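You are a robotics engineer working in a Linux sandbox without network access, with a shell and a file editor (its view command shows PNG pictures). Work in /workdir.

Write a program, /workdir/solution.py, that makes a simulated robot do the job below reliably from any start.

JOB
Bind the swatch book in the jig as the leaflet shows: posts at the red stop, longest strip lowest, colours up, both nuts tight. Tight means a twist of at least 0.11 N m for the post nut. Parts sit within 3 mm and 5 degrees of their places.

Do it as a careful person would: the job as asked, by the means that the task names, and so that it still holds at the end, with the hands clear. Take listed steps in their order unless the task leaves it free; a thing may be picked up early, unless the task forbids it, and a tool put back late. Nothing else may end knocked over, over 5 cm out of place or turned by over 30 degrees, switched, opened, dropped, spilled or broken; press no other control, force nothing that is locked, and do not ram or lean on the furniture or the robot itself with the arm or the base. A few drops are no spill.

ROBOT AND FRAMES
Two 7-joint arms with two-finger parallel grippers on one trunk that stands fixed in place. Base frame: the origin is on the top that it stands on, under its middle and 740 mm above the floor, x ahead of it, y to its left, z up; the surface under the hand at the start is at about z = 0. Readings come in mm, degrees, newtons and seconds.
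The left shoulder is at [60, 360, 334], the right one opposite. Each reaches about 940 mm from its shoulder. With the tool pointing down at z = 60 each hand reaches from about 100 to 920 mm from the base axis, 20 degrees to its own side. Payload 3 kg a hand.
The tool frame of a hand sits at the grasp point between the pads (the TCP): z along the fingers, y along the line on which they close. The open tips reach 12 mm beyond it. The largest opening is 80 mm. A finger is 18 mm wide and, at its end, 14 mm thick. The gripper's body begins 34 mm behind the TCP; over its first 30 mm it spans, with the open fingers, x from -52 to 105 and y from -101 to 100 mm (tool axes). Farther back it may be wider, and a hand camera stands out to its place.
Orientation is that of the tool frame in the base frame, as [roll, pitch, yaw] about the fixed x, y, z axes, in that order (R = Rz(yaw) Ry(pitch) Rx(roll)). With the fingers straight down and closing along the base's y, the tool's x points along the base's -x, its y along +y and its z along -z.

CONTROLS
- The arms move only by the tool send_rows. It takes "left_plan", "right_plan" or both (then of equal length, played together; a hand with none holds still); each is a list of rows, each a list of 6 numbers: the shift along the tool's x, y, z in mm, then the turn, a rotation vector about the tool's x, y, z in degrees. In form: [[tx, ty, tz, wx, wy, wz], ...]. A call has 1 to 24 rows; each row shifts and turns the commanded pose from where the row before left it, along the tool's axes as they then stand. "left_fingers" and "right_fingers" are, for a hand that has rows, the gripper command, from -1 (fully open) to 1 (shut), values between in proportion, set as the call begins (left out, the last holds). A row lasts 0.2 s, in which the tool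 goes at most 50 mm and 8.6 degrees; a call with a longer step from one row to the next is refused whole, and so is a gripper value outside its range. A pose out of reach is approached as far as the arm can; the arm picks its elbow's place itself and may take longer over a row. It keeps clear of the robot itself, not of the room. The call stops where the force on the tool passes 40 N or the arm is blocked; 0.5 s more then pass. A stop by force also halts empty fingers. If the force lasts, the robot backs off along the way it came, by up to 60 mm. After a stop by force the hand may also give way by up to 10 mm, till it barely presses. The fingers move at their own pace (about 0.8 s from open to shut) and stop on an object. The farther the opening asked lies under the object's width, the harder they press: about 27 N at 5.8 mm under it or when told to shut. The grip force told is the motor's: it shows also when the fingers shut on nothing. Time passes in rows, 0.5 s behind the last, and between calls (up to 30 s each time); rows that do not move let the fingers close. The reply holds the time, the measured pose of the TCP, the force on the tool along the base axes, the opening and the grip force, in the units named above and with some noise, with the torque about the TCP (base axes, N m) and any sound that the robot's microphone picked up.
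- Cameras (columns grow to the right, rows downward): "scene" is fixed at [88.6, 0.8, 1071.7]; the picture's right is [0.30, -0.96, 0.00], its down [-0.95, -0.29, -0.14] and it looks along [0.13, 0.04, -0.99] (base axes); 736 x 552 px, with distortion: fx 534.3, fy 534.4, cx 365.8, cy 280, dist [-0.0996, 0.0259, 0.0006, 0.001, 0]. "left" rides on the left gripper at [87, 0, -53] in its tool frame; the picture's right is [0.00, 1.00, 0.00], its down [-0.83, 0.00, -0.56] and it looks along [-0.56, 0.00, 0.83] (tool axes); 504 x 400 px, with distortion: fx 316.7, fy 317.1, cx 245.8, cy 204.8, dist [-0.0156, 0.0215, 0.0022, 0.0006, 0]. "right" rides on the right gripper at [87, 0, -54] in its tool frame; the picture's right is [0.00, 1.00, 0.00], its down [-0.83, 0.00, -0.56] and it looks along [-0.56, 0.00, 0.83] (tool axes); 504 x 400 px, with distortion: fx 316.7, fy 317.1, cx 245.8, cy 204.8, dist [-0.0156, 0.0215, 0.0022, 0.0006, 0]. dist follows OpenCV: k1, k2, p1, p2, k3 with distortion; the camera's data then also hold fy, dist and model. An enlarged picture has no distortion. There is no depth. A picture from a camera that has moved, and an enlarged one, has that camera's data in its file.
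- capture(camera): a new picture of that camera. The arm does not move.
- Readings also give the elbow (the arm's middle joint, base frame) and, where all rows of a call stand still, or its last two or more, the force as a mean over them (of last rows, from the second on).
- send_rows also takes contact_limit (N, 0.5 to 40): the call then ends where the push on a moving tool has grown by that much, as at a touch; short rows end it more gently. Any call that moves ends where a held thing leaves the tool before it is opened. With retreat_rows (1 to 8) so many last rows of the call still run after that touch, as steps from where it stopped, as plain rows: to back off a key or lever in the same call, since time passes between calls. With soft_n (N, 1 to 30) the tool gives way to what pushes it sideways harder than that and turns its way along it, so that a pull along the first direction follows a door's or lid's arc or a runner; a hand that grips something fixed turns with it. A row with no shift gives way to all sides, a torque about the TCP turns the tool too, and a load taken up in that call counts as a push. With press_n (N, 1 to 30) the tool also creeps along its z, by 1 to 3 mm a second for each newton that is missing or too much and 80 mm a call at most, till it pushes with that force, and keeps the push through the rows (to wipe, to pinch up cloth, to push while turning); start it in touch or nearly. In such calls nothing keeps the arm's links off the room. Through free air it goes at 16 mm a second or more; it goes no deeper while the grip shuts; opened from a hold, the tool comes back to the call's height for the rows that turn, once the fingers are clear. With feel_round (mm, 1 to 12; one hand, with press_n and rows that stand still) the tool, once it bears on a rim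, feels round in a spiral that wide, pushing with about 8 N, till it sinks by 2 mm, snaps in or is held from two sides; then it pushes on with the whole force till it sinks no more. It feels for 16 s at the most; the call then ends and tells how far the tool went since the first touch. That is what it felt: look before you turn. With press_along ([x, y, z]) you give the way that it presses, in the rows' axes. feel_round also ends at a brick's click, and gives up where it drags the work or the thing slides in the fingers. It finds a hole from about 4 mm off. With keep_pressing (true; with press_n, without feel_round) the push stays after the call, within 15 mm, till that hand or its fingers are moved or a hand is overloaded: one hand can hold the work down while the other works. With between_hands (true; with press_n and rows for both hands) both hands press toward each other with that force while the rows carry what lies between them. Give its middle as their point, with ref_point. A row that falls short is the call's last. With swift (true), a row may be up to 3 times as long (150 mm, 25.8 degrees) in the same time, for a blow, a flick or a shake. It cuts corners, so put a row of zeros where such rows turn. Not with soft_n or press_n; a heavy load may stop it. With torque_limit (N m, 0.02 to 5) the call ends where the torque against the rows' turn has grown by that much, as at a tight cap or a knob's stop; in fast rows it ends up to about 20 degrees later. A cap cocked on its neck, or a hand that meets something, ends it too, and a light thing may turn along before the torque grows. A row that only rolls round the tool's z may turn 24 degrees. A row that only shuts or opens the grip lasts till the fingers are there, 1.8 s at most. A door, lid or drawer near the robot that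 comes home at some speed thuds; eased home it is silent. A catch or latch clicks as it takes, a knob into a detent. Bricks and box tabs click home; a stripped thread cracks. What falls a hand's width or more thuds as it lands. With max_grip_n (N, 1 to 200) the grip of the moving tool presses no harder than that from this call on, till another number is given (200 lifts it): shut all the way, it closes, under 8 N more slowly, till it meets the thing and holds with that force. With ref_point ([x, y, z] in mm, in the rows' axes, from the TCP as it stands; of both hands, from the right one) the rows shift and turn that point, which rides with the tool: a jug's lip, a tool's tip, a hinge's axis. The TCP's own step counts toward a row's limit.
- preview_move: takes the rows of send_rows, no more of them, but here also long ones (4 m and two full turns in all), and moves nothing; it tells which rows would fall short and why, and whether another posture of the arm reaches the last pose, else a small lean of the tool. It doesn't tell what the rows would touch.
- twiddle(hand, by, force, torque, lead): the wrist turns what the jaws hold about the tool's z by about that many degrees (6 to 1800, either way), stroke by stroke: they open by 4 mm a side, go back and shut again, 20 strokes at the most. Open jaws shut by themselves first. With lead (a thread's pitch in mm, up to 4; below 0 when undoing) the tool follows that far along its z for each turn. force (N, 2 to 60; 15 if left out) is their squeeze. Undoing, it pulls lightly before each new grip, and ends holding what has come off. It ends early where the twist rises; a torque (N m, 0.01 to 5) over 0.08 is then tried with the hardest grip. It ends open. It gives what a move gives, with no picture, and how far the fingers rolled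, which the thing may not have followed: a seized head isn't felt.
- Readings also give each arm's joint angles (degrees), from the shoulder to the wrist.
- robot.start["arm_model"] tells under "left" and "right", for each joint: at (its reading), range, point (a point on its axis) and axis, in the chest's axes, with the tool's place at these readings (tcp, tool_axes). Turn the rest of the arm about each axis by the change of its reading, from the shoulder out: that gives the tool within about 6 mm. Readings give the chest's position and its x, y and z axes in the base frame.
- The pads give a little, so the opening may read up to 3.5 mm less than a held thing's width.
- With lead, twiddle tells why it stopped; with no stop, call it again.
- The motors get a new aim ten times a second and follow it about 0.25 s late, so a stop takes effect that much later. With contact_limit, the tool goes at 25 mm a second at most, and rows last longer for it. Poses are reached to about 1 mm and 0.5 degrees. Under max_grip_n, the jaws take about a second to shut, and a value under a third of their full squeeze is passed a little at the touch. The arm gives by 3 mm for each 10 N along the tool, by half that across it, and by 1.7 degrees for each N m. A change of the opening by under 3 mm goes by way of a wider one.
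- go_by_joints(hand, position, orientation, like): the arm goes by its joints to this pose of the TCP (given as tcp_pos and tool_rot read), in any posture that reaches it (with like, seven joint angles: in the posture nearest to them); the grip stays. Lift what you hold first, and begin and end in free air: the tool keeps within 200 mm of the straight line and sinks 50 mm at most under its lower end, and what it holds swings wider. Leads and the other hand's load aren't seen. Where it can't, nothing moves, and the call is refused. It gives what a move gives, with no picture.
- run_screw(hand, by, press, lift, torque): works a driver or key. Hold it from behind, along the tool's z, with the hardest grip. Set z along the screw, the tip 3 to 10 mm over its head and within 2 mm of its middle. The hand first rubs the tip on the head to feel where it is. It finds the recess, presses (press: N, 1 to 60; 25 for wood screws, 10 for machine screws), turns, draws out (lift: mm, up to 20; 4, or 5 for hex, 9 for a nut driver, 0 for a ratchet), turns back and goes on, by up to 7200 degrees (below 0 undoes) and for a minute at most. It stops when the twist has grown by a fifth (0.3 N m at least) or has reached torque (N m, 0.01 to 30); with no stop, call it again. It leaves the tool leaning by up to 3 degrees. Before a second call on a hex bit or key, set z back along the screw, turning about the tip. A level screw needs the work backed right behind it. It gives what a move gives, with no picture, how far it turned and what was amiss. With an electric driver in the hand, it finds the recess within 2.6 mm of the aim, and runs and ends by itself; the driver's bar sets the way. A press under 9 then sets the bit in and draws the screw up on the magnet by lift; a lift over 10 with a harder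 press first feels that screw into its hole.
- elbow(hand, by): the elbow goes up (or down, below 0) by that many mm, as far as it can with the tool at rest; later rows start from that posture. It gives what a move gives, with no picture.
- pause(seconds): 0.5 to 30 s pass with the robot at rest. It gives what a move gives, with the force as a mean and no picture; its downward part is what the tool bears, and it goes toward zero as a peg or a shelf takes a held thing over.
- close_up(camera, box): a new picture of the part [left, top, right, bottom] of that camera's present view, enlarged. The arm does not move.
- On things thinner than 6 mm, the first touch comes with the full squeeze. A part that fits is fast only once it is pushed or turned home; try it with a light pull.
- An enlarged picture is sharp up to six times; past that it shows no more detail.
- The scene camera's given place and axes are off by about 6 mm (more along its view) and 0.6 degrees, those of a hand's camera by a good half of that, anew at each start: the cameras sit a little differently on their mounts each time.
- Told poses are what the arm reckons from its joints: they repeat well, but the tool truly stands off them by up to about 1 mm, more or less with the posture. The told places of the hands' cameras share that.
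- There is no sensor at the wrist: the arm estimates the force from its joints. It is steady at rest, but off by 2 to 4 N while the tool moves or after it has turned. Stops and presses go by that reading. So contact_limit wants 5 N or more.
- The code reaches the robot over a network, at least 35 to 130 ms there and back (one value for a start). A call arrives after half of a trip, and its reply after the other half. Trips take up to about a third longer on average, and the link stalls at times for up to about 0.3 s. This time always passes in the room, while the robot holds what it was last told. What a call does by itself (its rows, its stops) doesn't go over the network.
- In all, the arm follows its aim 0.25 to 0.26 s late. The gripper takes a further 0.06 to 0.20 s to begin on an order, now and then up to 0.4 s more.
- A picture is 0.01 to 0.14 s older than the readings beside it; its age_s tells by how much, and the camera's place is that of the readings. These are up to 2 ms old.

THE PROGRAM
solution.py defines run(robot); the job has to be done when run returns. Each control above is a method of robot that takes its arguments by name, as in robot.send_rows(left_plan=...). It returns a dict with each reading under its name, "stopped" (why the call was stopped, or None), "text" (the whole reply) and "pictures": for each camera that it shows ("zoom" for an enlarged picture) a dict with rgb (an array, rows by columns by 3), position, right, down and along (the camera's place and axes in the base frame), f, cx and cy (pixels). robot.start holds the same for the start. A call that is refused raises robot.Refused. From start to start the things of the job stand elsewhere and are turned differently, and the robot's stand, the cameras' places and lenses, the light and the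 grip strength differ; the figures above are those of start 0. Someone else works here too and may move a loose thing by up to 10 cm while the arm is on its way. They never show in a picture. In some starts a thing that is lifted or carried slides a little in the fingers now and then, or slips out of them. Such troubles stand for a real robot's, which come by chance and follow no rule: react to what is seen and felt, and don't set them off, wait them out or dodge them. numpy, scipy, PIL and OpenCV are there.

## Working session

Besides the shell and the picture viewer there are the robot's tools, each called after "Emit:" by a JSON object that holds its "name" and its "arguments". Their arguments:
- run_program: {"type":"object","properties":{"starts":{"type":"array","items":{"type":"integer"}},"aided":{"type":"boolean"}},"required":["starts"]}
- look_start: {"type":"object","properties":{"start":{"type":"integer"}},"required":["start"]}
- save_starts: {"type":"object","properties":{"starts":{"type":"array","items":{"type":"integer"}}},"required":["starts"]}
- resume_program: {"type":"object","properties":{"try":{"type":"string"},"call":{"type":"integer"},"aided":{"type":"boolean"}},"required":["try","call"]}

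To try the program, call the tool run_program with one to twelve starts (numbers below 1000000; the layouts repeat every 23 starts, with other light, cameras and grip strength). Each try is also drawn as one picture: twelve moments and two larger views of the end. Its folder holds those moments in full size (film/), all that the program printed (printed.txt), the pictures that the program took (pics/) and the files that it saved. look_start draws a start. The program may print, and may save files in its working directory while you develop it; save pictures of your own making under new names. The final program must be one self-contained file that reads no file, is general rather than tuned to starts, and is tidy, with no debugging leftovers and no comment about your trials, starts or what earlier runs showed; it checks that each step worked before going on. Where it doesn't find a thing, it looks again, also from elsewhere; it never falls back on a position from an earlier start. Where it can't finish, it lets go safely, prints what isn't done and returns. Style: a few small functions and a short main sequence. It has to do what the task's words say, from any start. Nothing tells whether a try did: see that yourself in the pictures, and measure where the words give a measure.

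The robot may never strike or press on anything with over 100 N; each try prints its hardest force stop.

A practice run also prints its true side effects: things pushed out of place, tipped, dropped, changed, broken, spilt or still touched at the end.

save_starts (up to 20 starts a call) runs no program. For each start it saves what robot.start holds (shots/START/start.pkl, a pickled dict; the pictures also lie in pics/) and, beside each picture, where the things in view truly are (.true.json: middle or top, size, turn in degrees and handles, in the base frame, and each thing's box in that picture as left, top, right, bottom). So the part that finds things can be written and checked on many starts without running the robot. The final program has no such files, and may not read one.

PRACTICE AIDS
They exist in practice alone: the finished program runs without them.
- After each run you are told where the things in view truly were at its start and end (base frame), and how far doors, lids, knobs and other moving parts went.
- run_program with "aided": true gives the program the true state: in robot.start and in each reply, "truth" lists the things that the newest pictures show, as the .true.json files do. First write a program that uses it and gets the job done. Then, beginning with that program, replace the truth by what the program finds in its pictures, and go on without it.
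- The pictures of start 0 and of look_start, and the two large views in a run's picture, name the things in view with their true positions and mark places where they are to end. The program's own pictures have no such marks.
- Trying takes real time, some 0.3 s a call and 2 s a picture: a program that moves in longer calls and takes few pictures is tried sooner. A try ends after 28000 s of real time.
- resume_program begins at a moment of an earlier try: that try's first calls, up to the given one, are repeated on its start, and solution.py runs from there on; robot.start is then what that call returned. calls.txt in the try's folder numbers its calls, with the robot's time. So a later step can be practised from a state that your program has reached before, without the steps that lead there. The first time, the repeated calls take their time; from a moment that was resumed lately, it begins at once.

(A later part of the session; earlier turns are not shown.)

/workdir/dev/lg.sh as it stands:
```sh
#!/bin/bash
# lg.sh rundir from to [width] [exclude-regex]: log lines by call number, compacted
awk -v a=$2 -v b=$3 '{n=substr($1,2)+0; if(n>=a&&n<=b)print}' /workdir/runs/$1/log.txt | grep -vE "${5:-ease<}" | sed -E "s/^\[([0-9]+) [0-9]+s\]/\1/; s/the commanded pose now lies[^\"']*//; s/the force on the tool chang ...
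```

```bash
cd /workdir; sed -n 50,62p dev/hooks.py | cut -c1-200; python dev/sm.py 049_start78 049_start47 049_start28 049_start52 049_start30 049_start37 049_start44 049_start58; dev/lg.sh 049_start44 0 130 190 'find_jig|fit_part' | grep -v "ease<" | grep -v "find_part [a-z]* strip\|find_part front" | cut -c1-190 | head -130
```

```text
def best_fit(view, outline, guesses, *a):
    guesses = list(guesses)
    _deep[0] += 1; fit = _bf(view, outline, guesses, *a); _deep[0] -= 1
    _note(view, outline, fit, guesses[0] if guesses else None); return fit
_fp = fit_part
def fit_part(view, part, guesses, *a):
    if _sys._getframe(1).f_code.co_name != 'fit_part': _fp.__globals__['_CALLER'] = _sys._getframe(1)
    fit = _fp(view, part, guesses, *a)
    if part in NUTS and fit: (lambda: _note(view, nut_outline, fit, guesses[0]))()
    return fit
def _show(x):
    if isinstance(x, np.ndarray): return str(PV(x)) if x.shape == (4, 4) else str(x)
    if isinstance(x, Arm): return x.side + str(x.posture)
049_start78 | bac@0:l-1 pur@49:l0,setdown68,l0,setdown87,l0,setdown106,l0,setdown125,l0,setdown144,l0,setdown162,l0.. | end 425 1057.
049_start47 | bac@0:r0 pur@39:r1 blu@75:l1 tea@105:short108,l1!,l1 gre@139:l1 yel@173:l0 ora@198:r-1 red@237:r0 fro@262:r0 fir@287:r0,T2162 sec@319:r0,T2171,T2,T13 | end 363 55.55
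049_start28 | bac@0:r0 pur@39:r1 blu@76:l0 tea@110:l1 gre@138:short148,l-1!,l1 yel@199:r-1 ora@240:r-1 red@274:r0 fro@299:l0 fir@327: | end 339 49.00
049_start52 | bac@0:l0,setdown35,l0,l1 pur@111:l0 blu@147:l0 tea@182:STOP193,l-1!,l-1 gre@218:l-1 yel@244:l-1 ora@271:l0 red@305:l1 fro@332:l-1 fir@363:l0,T2177 sec@447:l0,T2185,T12,T2 | end 544 58.69
049_start30 | bac@0:l0 pur@51:l0 blu@86:l0 tea@121:make_room125,make_room131,make_room145,make_room157,l1 gre@195:l-1 yel@220:slide234,make_room234,l0 ora@270:l0 red@306:l1 | end 328 67.77
049_start37 | bac@0:l0 pur@51:STOP65,l0 blu@88:l0 tea@122:l-1 gre@147:l0 yel@181:l-1 ora@219:l0 red@254:l1 fro@280:l-1 fir@324:l1,T2199 sec@397:make_room397,l0,T2188,T22,T2 | end 495 53.03
049_start44 | bac@0:l0!,l0!,l0!,l0!,l0!,l0!,l0,l1!,l1!,l1,l1,l1,l-1 | end 328 139.0
049_start58 | bac@0:l0 pur@52:l0!,lay_flat83,l0!,l0,STOP103,LOST103,slide117,make_room117,slide124,make_room124,slide131,make_room131,slide138.. | end 331 228.3
0 ===== back cover
1 glide<travel r [240.6 -671.2 300.2] [180.0 0.2 119.9] w 80.0 q [-18 -41 -40 153 -28 63 23] 
2 glide<travel r [240.2 -672.2 300.2] [180.0 0.2 119.9] w 80.0 q [-18 -40 -40 153 -28 63 23] 
3 glide<travel l [360.1 640.8 440.4] [-180.0 -26.8 -179.9] w 80.0 q [-78 -17 38 116 -8 98 -43] 
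4 FIT calibrate view 4 [2.55 6.49 1.04 0.07 0.06] q 0.48 moved [-4.65 12.51 0.97 -0.06 0.01 0.07]
5 glide<travel l [359.9 330.1 439.3] [-179.9 -27.0 -180.0] w 80.0 q [-59 -46 46 127 19 113 -27] 
6 FIT calibrate view 6 [-2.81 2.85 3.36 -0.13 0.15] q 0.48 moved [-10. 8.87 3.3 0.15 0.01 -0.13]
7 glide<travel l [239.8 671.9 301.2] [179.9 0.0 -120.1] w 80.0 q [-93 -37 32 154 22 61 -18] 
8 glide<travel r [347.0 -50.3 429.1] [179.6 -24.4 174.3] w 80.0 q [32 -14 6 119 18 93 41] 
9 glide<travel r [358.2 19.0 442.6] [179.8 -27.3 -179.9] w 80.0 q [34 -2 9 104 19 98 43] 
10 FIT calibrate view 10 [0.48 4.77 -2.59 -0.05 0.07] q 0.82 moved [-6.72 10.78 -2.66 0.07 0.02 -0.05]
11 glide<travel r [361.5 -288.6 439.4] [180.0 -26.8 179.9] w 80.0 q [22 -28 -10 128 2 106 15] 
13 glide<travel r [241.3 -672.6 300.3] [179.9 -0.2 120.1] w 80.0 q [-18 -40 -40 153 -28 63 23] 
14 glide<travel l [326.5 384.0 139.3] [180.0 -27.1 179.8] w 80.0 q [-64 -22 65 160 20 59 -20] 
15 FIT calibrate view 15 [-3.34 -4.44 3.73 -0.02 0.04] q 0.37 moved [-10.54 1.57 3.67 -0.02 0.03 -0.02]
15 FIT find_part back cover view 4 [399.34 451.94 5.15 65.3 0.6 ] q 0.89 moved [0.23 -1.91 -3.85 -0.06 -0.59 -0.7 ]
15 FIT find_part back cover view 4 [398.78 453.03 8.17 65.49 1.12] q 0.88 moved [1. -0.95 -0.83 0.01 -1.12 -0.51]
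15 FIT find_part back cover view 6 [398.09 449.31 11.54 65.07 1.6 ] q 0.93 moved [1.89 0.19 2.54 -0.61 1.48 -0.94]
15 FIT find_part back cover view 6 [398.35 449.59 9.77 65.11 1.09] q 0.94 moved [2.25 0.07 0.77 -0.56 0.94 -0.89]
15 >> choose back cover -> (1.7 left0 (42.0 -90 0 -10 58 -5))
16 lift<glide l [326.6 384.2 139.4] [180.0 -27.1 179.9] w 80.0 q [-64 -22 65 160 20 59 -20] 
17 swing<straighten l [326.9 384.2 139.2] [-179.8 -27.1 179.9] w 80.0 q [-37 -12 35 161 6 56 -9] 
18 swing<straighten l [326.3 384.6 139.7] [-179.9 -27.0 179.9] w 80.0 q [-8 -10 4 161 -1 56 -3] 
19 swing<straighten l [326.4 384.5 139.8] [-179.9 -27.0 179.9] w 80.0 q [-8 -10 4 161 -1 56 -3] 
20 glide<travel l [417.9 491.2 89.4] [-179.2 0.3 155.1] w 80.0 q [-16 5 -3 159 4 17 -48] 
21 FIT calibrate view 21 [-3.11 -6.44 3.32 -0.16 0.23] q 0.41 moved [-10.31 -0.43 3.25 0.23 -0.01 -0.16]
21 FIT sight back cover view 21 [400.13 447.51 6.25 65.06 1.43] q 0.78 moved [-1.07 -2.46 -3.57 -0.84 -0.67 -0.07]
21 FIT sight back cover view 21 [399.99 447.57 6.51 64.98 1.32] q 0.80 moved [-1.09 -2.31 -3.3 -0.71 -0.57 -0.14]
21 >> choose back cover -> (1.2 left0 (42.0 -90 0 -10 58 -5))
22 pick<fetch l [418.5 490.0 56.1] [-179.7 1.4 155.1] w 69.9 q [-18 12 -1 158 9 9 -52] 
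23 FIT calibrate view 23 [-1.82 5.21 -3.07 0.01 0.04] q 0.38 moved [-9.02 11.23 -3.14 -0.02 0.03 0.01]
23 FIT sight back cover view 23 [400.36 447.9 6.44 64.91 1.2 ] q 0.81 moved [0.46 -0.2 -0.07 0.1 -0.1 -0.07]
23 FIT sight back cover view 23 [400.36 447.9 6.44 64.91 1.2 ] q 0.81 moved [0.46 -0.2 -0.07 0.11 -0.1 -0.07]
28 pick<fetch l [419.4 489.7 28.2] [-180.0 1.3 155.1] w 69.9 q [-19 18 1 157 10 4 -53] {cl8} 
29 fingers<pick l [419.4 489.7 28.3] [-179.9 1.3 155.2] w 0.0 q [-19 18 1 157 10 4 -53] 
30 fingers<pick l [419.4 489.7 28.2] [-179.9 1.3 155.2] w 69.6 q [-19 18 1 157 10 4 -53] 
31 pick<fetch l [419.0 489.4 56.5] [-179.9 1.3 154.7] w 69.6 q [-17 12 -2 159 8 9 -52] 
31 >> pick left0 back cover -> None
31 >> choose back cover -> (13.4 left0 (42.0 -90 0 -10 58 -5))
32 glide<travel l [419.8 489.8 90.1] [-179.4 1.2 155.1] w 79.5 q [-16 5 -4 159 6 16 -50] 
33 FIT calibrate view 33 [-4.86 -4.56 5.04 -0.02 0.14] q 0.50 moved [-12.06 1.45 4.97 0.1 -0.09 -0.02]
33 FIT sight back cover view 33 [399.83 448.92 6.12 66.81 1.33] q 0.78 moved [0.7 0.92 -0.3 -0.14 -0. 1.9 ]
33 FIT sight back cover view 33 [399.83 448.91 6.11 66.8 1.38] q 0.77 moved [0.7 0.92 -0.31 -0.19 -0.01 1.89]
33 >> choose back cover -> (13.5 left0 (42.0 -90 0 -10 58 -5))
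34 pick<fetch l [416.6 492.4 56.1] [-179.9 1.3 156.6] w 69.6 q [-17 12 -2 159 9 9 -51] 
35 FIT calibrate view 35 [-0.46 2.71 1.65 -0.14 0.14] q 0.39 moved [-7.66 8.73 1.58 0.14 -0. -0.14]
35 FIT sight back cover view 35 [400.06 449.61 6.28 66.75 1.24] q 0.84 moved [0.73 0.05 0.16 0.11 0.04 -0.05]
35 FIT sight back cover view 35 [400.07 449.61 6.27 66.75 1.25] q 0.85 moved [0.73 0.05 0.16 0.1 0.05 -0.06]
40 pick<fetch l [417.6 492.5 28.1] [-179.8 1.2 156.6] w 69.6 q [-19 18 0 157 11 4 -52] {cl8} 
41 fingers<pick l [417.5 492.2 27.9] [179.9 1.2 156.6] w 0.0 q [-18 18 0 157 10 4 -52] 
42 fingers<pick l [417.9 492.5 28.3] [-180.0 1.2 156.6] w 69.9 q [-18 18 0 157 10 4 -52] 
43 pick<fetch l [416.8 490.8 55.5] [-179.5 1.2 156.5] w 69.9 q [-17 12 -2 159 9 9 -51] 
43 >> pick left0 back cover -> None
43 >> choose back cover -> (17.7 left0 (80.0 0 0 7 50.0 0.7))
44 glide<travel l [403.6 457.6 90.0] [-179.0 -0.2 -113.0] w 80.0 q [-6 2 -9 164 5 14 47] 
45 FIT calibrate view 45 [2.72 -3.57 -1.04 -0.01 0.01] q 0.43 moved [-4.48 2.44 -1.1 0.01 -0. -0.01]
45 FIT sight back cover view 45 [391.86 449.03 6.6 72.27 0.99] q 0.52 moved [-3.77 7.3 0.45 2.1 -0.79 5.52]
45 FIT sight back cover view 45 [397.24 449.69 5.72 67.25 3.06] q 0.09 moved [-1.04 2.64 -0.5 -1.76 0.46 0.48]
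45 >> choose back cover -> (15.9 left0 (72.0 0 0 7 50.0 0.1))
46 pick<fetch l [397.1 463.6 39.8] [179.3 0.5 -107.7] w 56.0 q [-9 13 -6 162 6 5 52] 
47 FIT calibrate view 47 [-4.07 -3.62 4.33 -0.02 0.09] q 0.42 moved [-11.27 2.4 4.27 -0.04 0.08 -0.02]
47 FIT sight back cover view 47 [394.68 462.13 6.48 72.31 0.52] q 0.85 moved [13.33 1.31 -0.23 -1.1 -0.06 0.04]
47 FIT sight back cover view 47 [391.4 452.07 6.11 72.3 0.8 ] q 0.60 moved [2.75 1.36 -0.53 -1.54 -0.05 0.04]
47 >> pick left0 back cover -> None
47 >> choose back cover -> (1.6 left0 (42.0 -90 0 -10 58 -5))
48 glide<travel l [408.9 505.5 90.6] [179.8 -0.1 162.5] w 80.0 q [-13 4 -9 160 1 16 -41] 
49 FIT calibrate view 49 [-6.67 -3.26 6.5 -0.02 0.04] q 0.52 moved [-13.86 2.76 6.43 0.04 0.02 -0.02]
49 FIT sight back cover view 49 [398.46 460.05 8.99 73.84 6.59] q 0.30 moved [-0.81 -4.24 2.51 -6.1 -1.45 1.66]
49 FIT sight back cover view 49 [395.09 462. 6.42 -108.04 0.45] q 0.18 moved [-0. -0.43 -0.06 0.74 -1.01 179.65]
49 FIT find_part back cover view 49 [398.99 447.4 6.23 72.25 1.32] q 0.81 moved [1.14 -3.82 -2.77 -1.3 0.22 0.25]
49 FIT find_part back cover view 49 [397.61 447.71 7.07 71.62 2.4 ] q 0.58 moved [1. -2.42 -1.93 -2.16 1.03 -0.4 ]
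49 >> choose back cover -> (17.3 left0 (88.0 180 0 7 50.0 1.5))
50 glide<travel l [398.9 448.2 90.6] [178.6 -0.2 72.0] w 80.0 q [-14 1 -1 166 3 12 -125] 
51 FIT calibrate view 51 [-0.3 -1.31 1.51 -0. 0.01] q 0.38 moved [-7.5 4.71 1.44 0. -0.01 -0. ]
51 FIT sight back cover view 51 [397.33 445.72 5.04 73.19 12.36] q 0.09 moved [-2.1 1.09 -1.17 -10.1 4.55 0.48]
51 FIT sight back cover view 51 [399.67 447.24 6.42 -107.85 2.01] q 0.08 moved [0.05 -0.71 0.17 -0.02 1.09 179.89]
51 FIT find_part back cover view 51 [384.63 443.29 6.69 72.25 0.34] q 0.84 moved [-1.74 -0.17 -2.31 -0.08 0.33 0.25]
51 FIT find_part back cover view 51 [384.64 443.3 6.77 72.25 0.31] q 0.81 moved [-1.73 -0.18 -2.23 -0.08 0.3 0.25]
51 FIT find_part back cover view 51 [384.63 443.3 6.74 72.25 0.32] q 0.84 moved [-0.12 2.97 -11.26 -0.07 0.31 0.25]
51 FIT find_part back cover view 51 [390.03 461.94 15.58 72.62 16.92] q 0.56 moved [-2.9 -0.98 -2.42 -16.9 0.84 0.48]
51 >> choose back cover -> (1.7 left0 (42.0 -90 0 -10 58 -5))
52 glide<travel l [398.5 486.8 89.1] [-179.5 0.3 162.3] w 80.0 q [-13 2 -7 163 3 15 -41] 
53 FIT calibrate view 53 [1.99 6.14 1.23 0.08 0.13] q 0.41 moved [-5.21 12.15 1.16 -0.13 0. 0.08]
53 FIT sight back cover view 53 [394.85 446.75 8.1 74.35 7.68] q 0.42 moved [6.4 -8.68 1.43 -7.17 -2.87 2.22]
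53 FIT sight back cover view 53 [384.86 445.31 7.13 72.8 1.4 ] q 0.15 moved [1.99 0.4 0.45 1.46 -0.08 0.55]
53 FIT find_part back cover view 53 [399.23 447.21 6.27 72.3 1.28] q 0.79 moved [1.03 -4.11 -2.73 -1.27 0.14 0.3 ]
53 FIT find_part back cover view 53 [399.14 447.23 6.39 72.3 1.26] q 0.81 moved [1.02 -4.02 -2.61 -1.25 0.14 0.3 ]
53 FIT find_part back cover view 53 [398.2 447.37 7.71 71.76 1.07] q 0.85 moved [-2.34 -9.38 -10.29 -0.75 0.76 -0.24]
53 >> choose back cover -> (18.7 left0 (88.0 0 0 7 50.0 1.5))
54 glide<travel l [398.2 446.8 90.0] [-179.4 -0.6 -108.4] w 80.0 q [-7 1 -7 165 4 14 54] 
55 FIT calibrate view 55 [-2.78 2.91 3.24 -0.07 0.11] q 0.38 moved [-9.98 8.92 3.17 0.11 -0.01 -0.07]
55 FIT sight back cover view 55 [392.2 452.27 6.57 72.34 0.44] q 0.60 moved [2.79 7.25 -1.01 0.96 -1.15 0.58]
55 FIT sight back cover view 55 [395.74 449.19 6.76 71.95 1.95] q 0.22 moved [0.97 2.92 -0.89 2.6 -0.11 0.22]
55 >> choose back cover -> (22.0 left0 (56.0 0 0 7 50.0 1.7))
56 glide<travel l [401.5 483.3 90.1] [179.9 0.2 -107.6] w 80.0 q [-10 2 -10 163 1 15 52] 
57 FIT calibrate view 57 [-0.85 -6.05 1.69 -0.02 0.07] q 0.44 moved [-8.05 -0.04 1.62 -0.02 0.07 -0.02]
57 FIT sight back cover view 57 [393.35 458.04 6.93 72.29 0.56] q 0.73 moved [5.85 0.66 0.32 -0.58 -0.02 -0.05]
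57 FIT sight back cover view 57 [391.64 452.82 6.68 72.27 0.8 ] q 0.59 moved [0.35 0.7 0.11 -0.89 -0.03 -0.06]
57 >> choose back cover -> (13.9 left0 (42.0 -90 0 -10 58 -5))
58 glide<travel l [407.7 501.4 90.1] [179.5 0.5 162.6] w 80.0 q [-17 4 -5 161 1 15 -40] 
59 FIT calibrate view 59 [-0.25 2.07 1.29 -0.05 0.07] q 0.40 moved [-7.44 8.09 1.22 0.07 -0. -0.05]
59 FIT sight back cover view 59 [394.8 451.75 10.4 72.01 6.26] q 0.45 moved [-5.53 -3.32 3.48 -5.85 1.08 -0.29]
59 FIT sight back cover view 59 [393.58 458.2 7.5 -107.29 2.52] q 0.18 moved [0.22 -0.18 0.56 0.07 -3.3 -179.53]
59 >> choose back cover -> (18.8 left0 (88.0 180 0 7 50.0 1.5))
60 glide<travel l [393.9 452.1 90.2] [173.9 0.9 71.7] w 80.0 q [-18 1 7 167 26 8 -146] 
61 FIT calibrate view 61 [-3.94 -4.28 4.44 0.02 0.1 ] q 0.42 moved [-11.14 1.74 4.37 -0.07 0.07 0.02]
61 FIT sight back cover view 61 [386.89 448.08 9.13 72.29 1.89] q 0.55 moved [-5.93 6.48 -0.64 6.26 1.23 0.42]
61 FIT sight back cover view 61 [389.98 452.77 14.06 -107.74 1.21] q 0.26 moved [-0.57 4.47 4.16 -0.14 8.27 -179.49]
61 >> choose back cover -> (7.7 left0 (42.0 -90 0 -10 58 -5))
62 glide<travel l [400.8 492.2 90.2] [-178.1 -0.2 162.4] w 80.0 q [-18 3 -3 161 5 17 -43] 
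63 FIT calibrate view 63 [-3.1 7.17 0.87 0.04 0.07] q 0.42 moved [-10.3 13.18 0.8 -0.07 -0. 0.04]
63 FIT sight back cover view 63 [399. 446.87 6.52 72.31 1.25] q 0.79 moved [2.62 -11.91 -2.51 -1.27 -1.65 -0.01]
63 FIT sight back cover view 63 [387.11 448.23 9.53 72.28 3.39] q 0.24 moved [0.2 -0.17 0.41 3.28 -1.22 0.06]
63 >> choose back cover -> (24.0 left0 (88.0 180 0 7 50.0 1.5))
64 glide<travel l [399.3 447.3 89.9] [178.8 0.1 72.2] w 80.0 q [-17 1 3 165 3 13 -125] 
65 FIT calibrate view 65 [-1.58 -5.8 2.42 -0.01 0.02] q 0.37 moved [-8.78 0.22 2.35 0.02 -0. -0.01]
65 FIT sight back cover view 65 [397.83 446.64 6.65 75.28 4.01] q 0.12 moved [-0.57 1.04 0.14 -0.5 3.35 2.96]
65 FIT sight back cover view 65 [398.49 445.81 6.57 74.28 2.99] q 0.10 moved [-1.16 0.17 0.05 3.16 2.01 2.04]
65 FIT find_part back cover view 65 [384.56 442.98 6.36 72.27 0.36] q 0.86 moved [0.32 0.57 -2.64 0. 0.36 0.27]
65 FIT find_part back cover view 65 [384.58 443.01 6.45 72.26 0.34] q 0.87 moved [0.35 0.56 -2.55 -0.01 0.34 0.26]
65 FIT find_part back cover view 65 [384.76 443.47 6.55 72.27 0.51] q 0.79 moved [-10.21 2.19 -11.45 0.21 0.47 0.27]
65 >> choose back cover -> (12.0 left0 (88.0 180 0 7 50.0 1.5))
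66 pick<fetch l [384.7 443.4 39.5] [179.9 0.4 72.2] w 56.0 q [-17 12 2 165 0 3 -122] 
67 FIT calibrate view 67 [-7.6 -1.02 7.44 -0.04 0.03] q 0.60 moved [-14.79 4.99 7.37 -0. -0.03 -0.04]
67 FIT sight back cover view 67 [384.58 443.37 6.23 72.27 0.63] q 0.81 moved [0.35 0.11 -0.22 0.18 0.27 0. ]
67 FIT sight back cover view 67 [384.58 443.37 6.24 72.27 0.62] q 0.79 moved [0.35 0.11 -0.21 0.17 0.26 0. ]
72 pick<fetch l [384.6 443.2 24.2] [-179.3 0.5 72.3] w 56.0 q [-15 16 0 164 -1 1 -121] {cl8} ["stopped in row 3 (left hand): LIMIT; "] STOP
73 pick<fetch l [384.0 444.3 39.7] [179.2 0.3 72.3] w 56.0 q [-19 12 3 166 -1 2 -122] 
73 >> pick left0 back cover -> None
73 >> choose back cover -> (13.8 left0 (42.0 -90 0 -10 58 -5))
```

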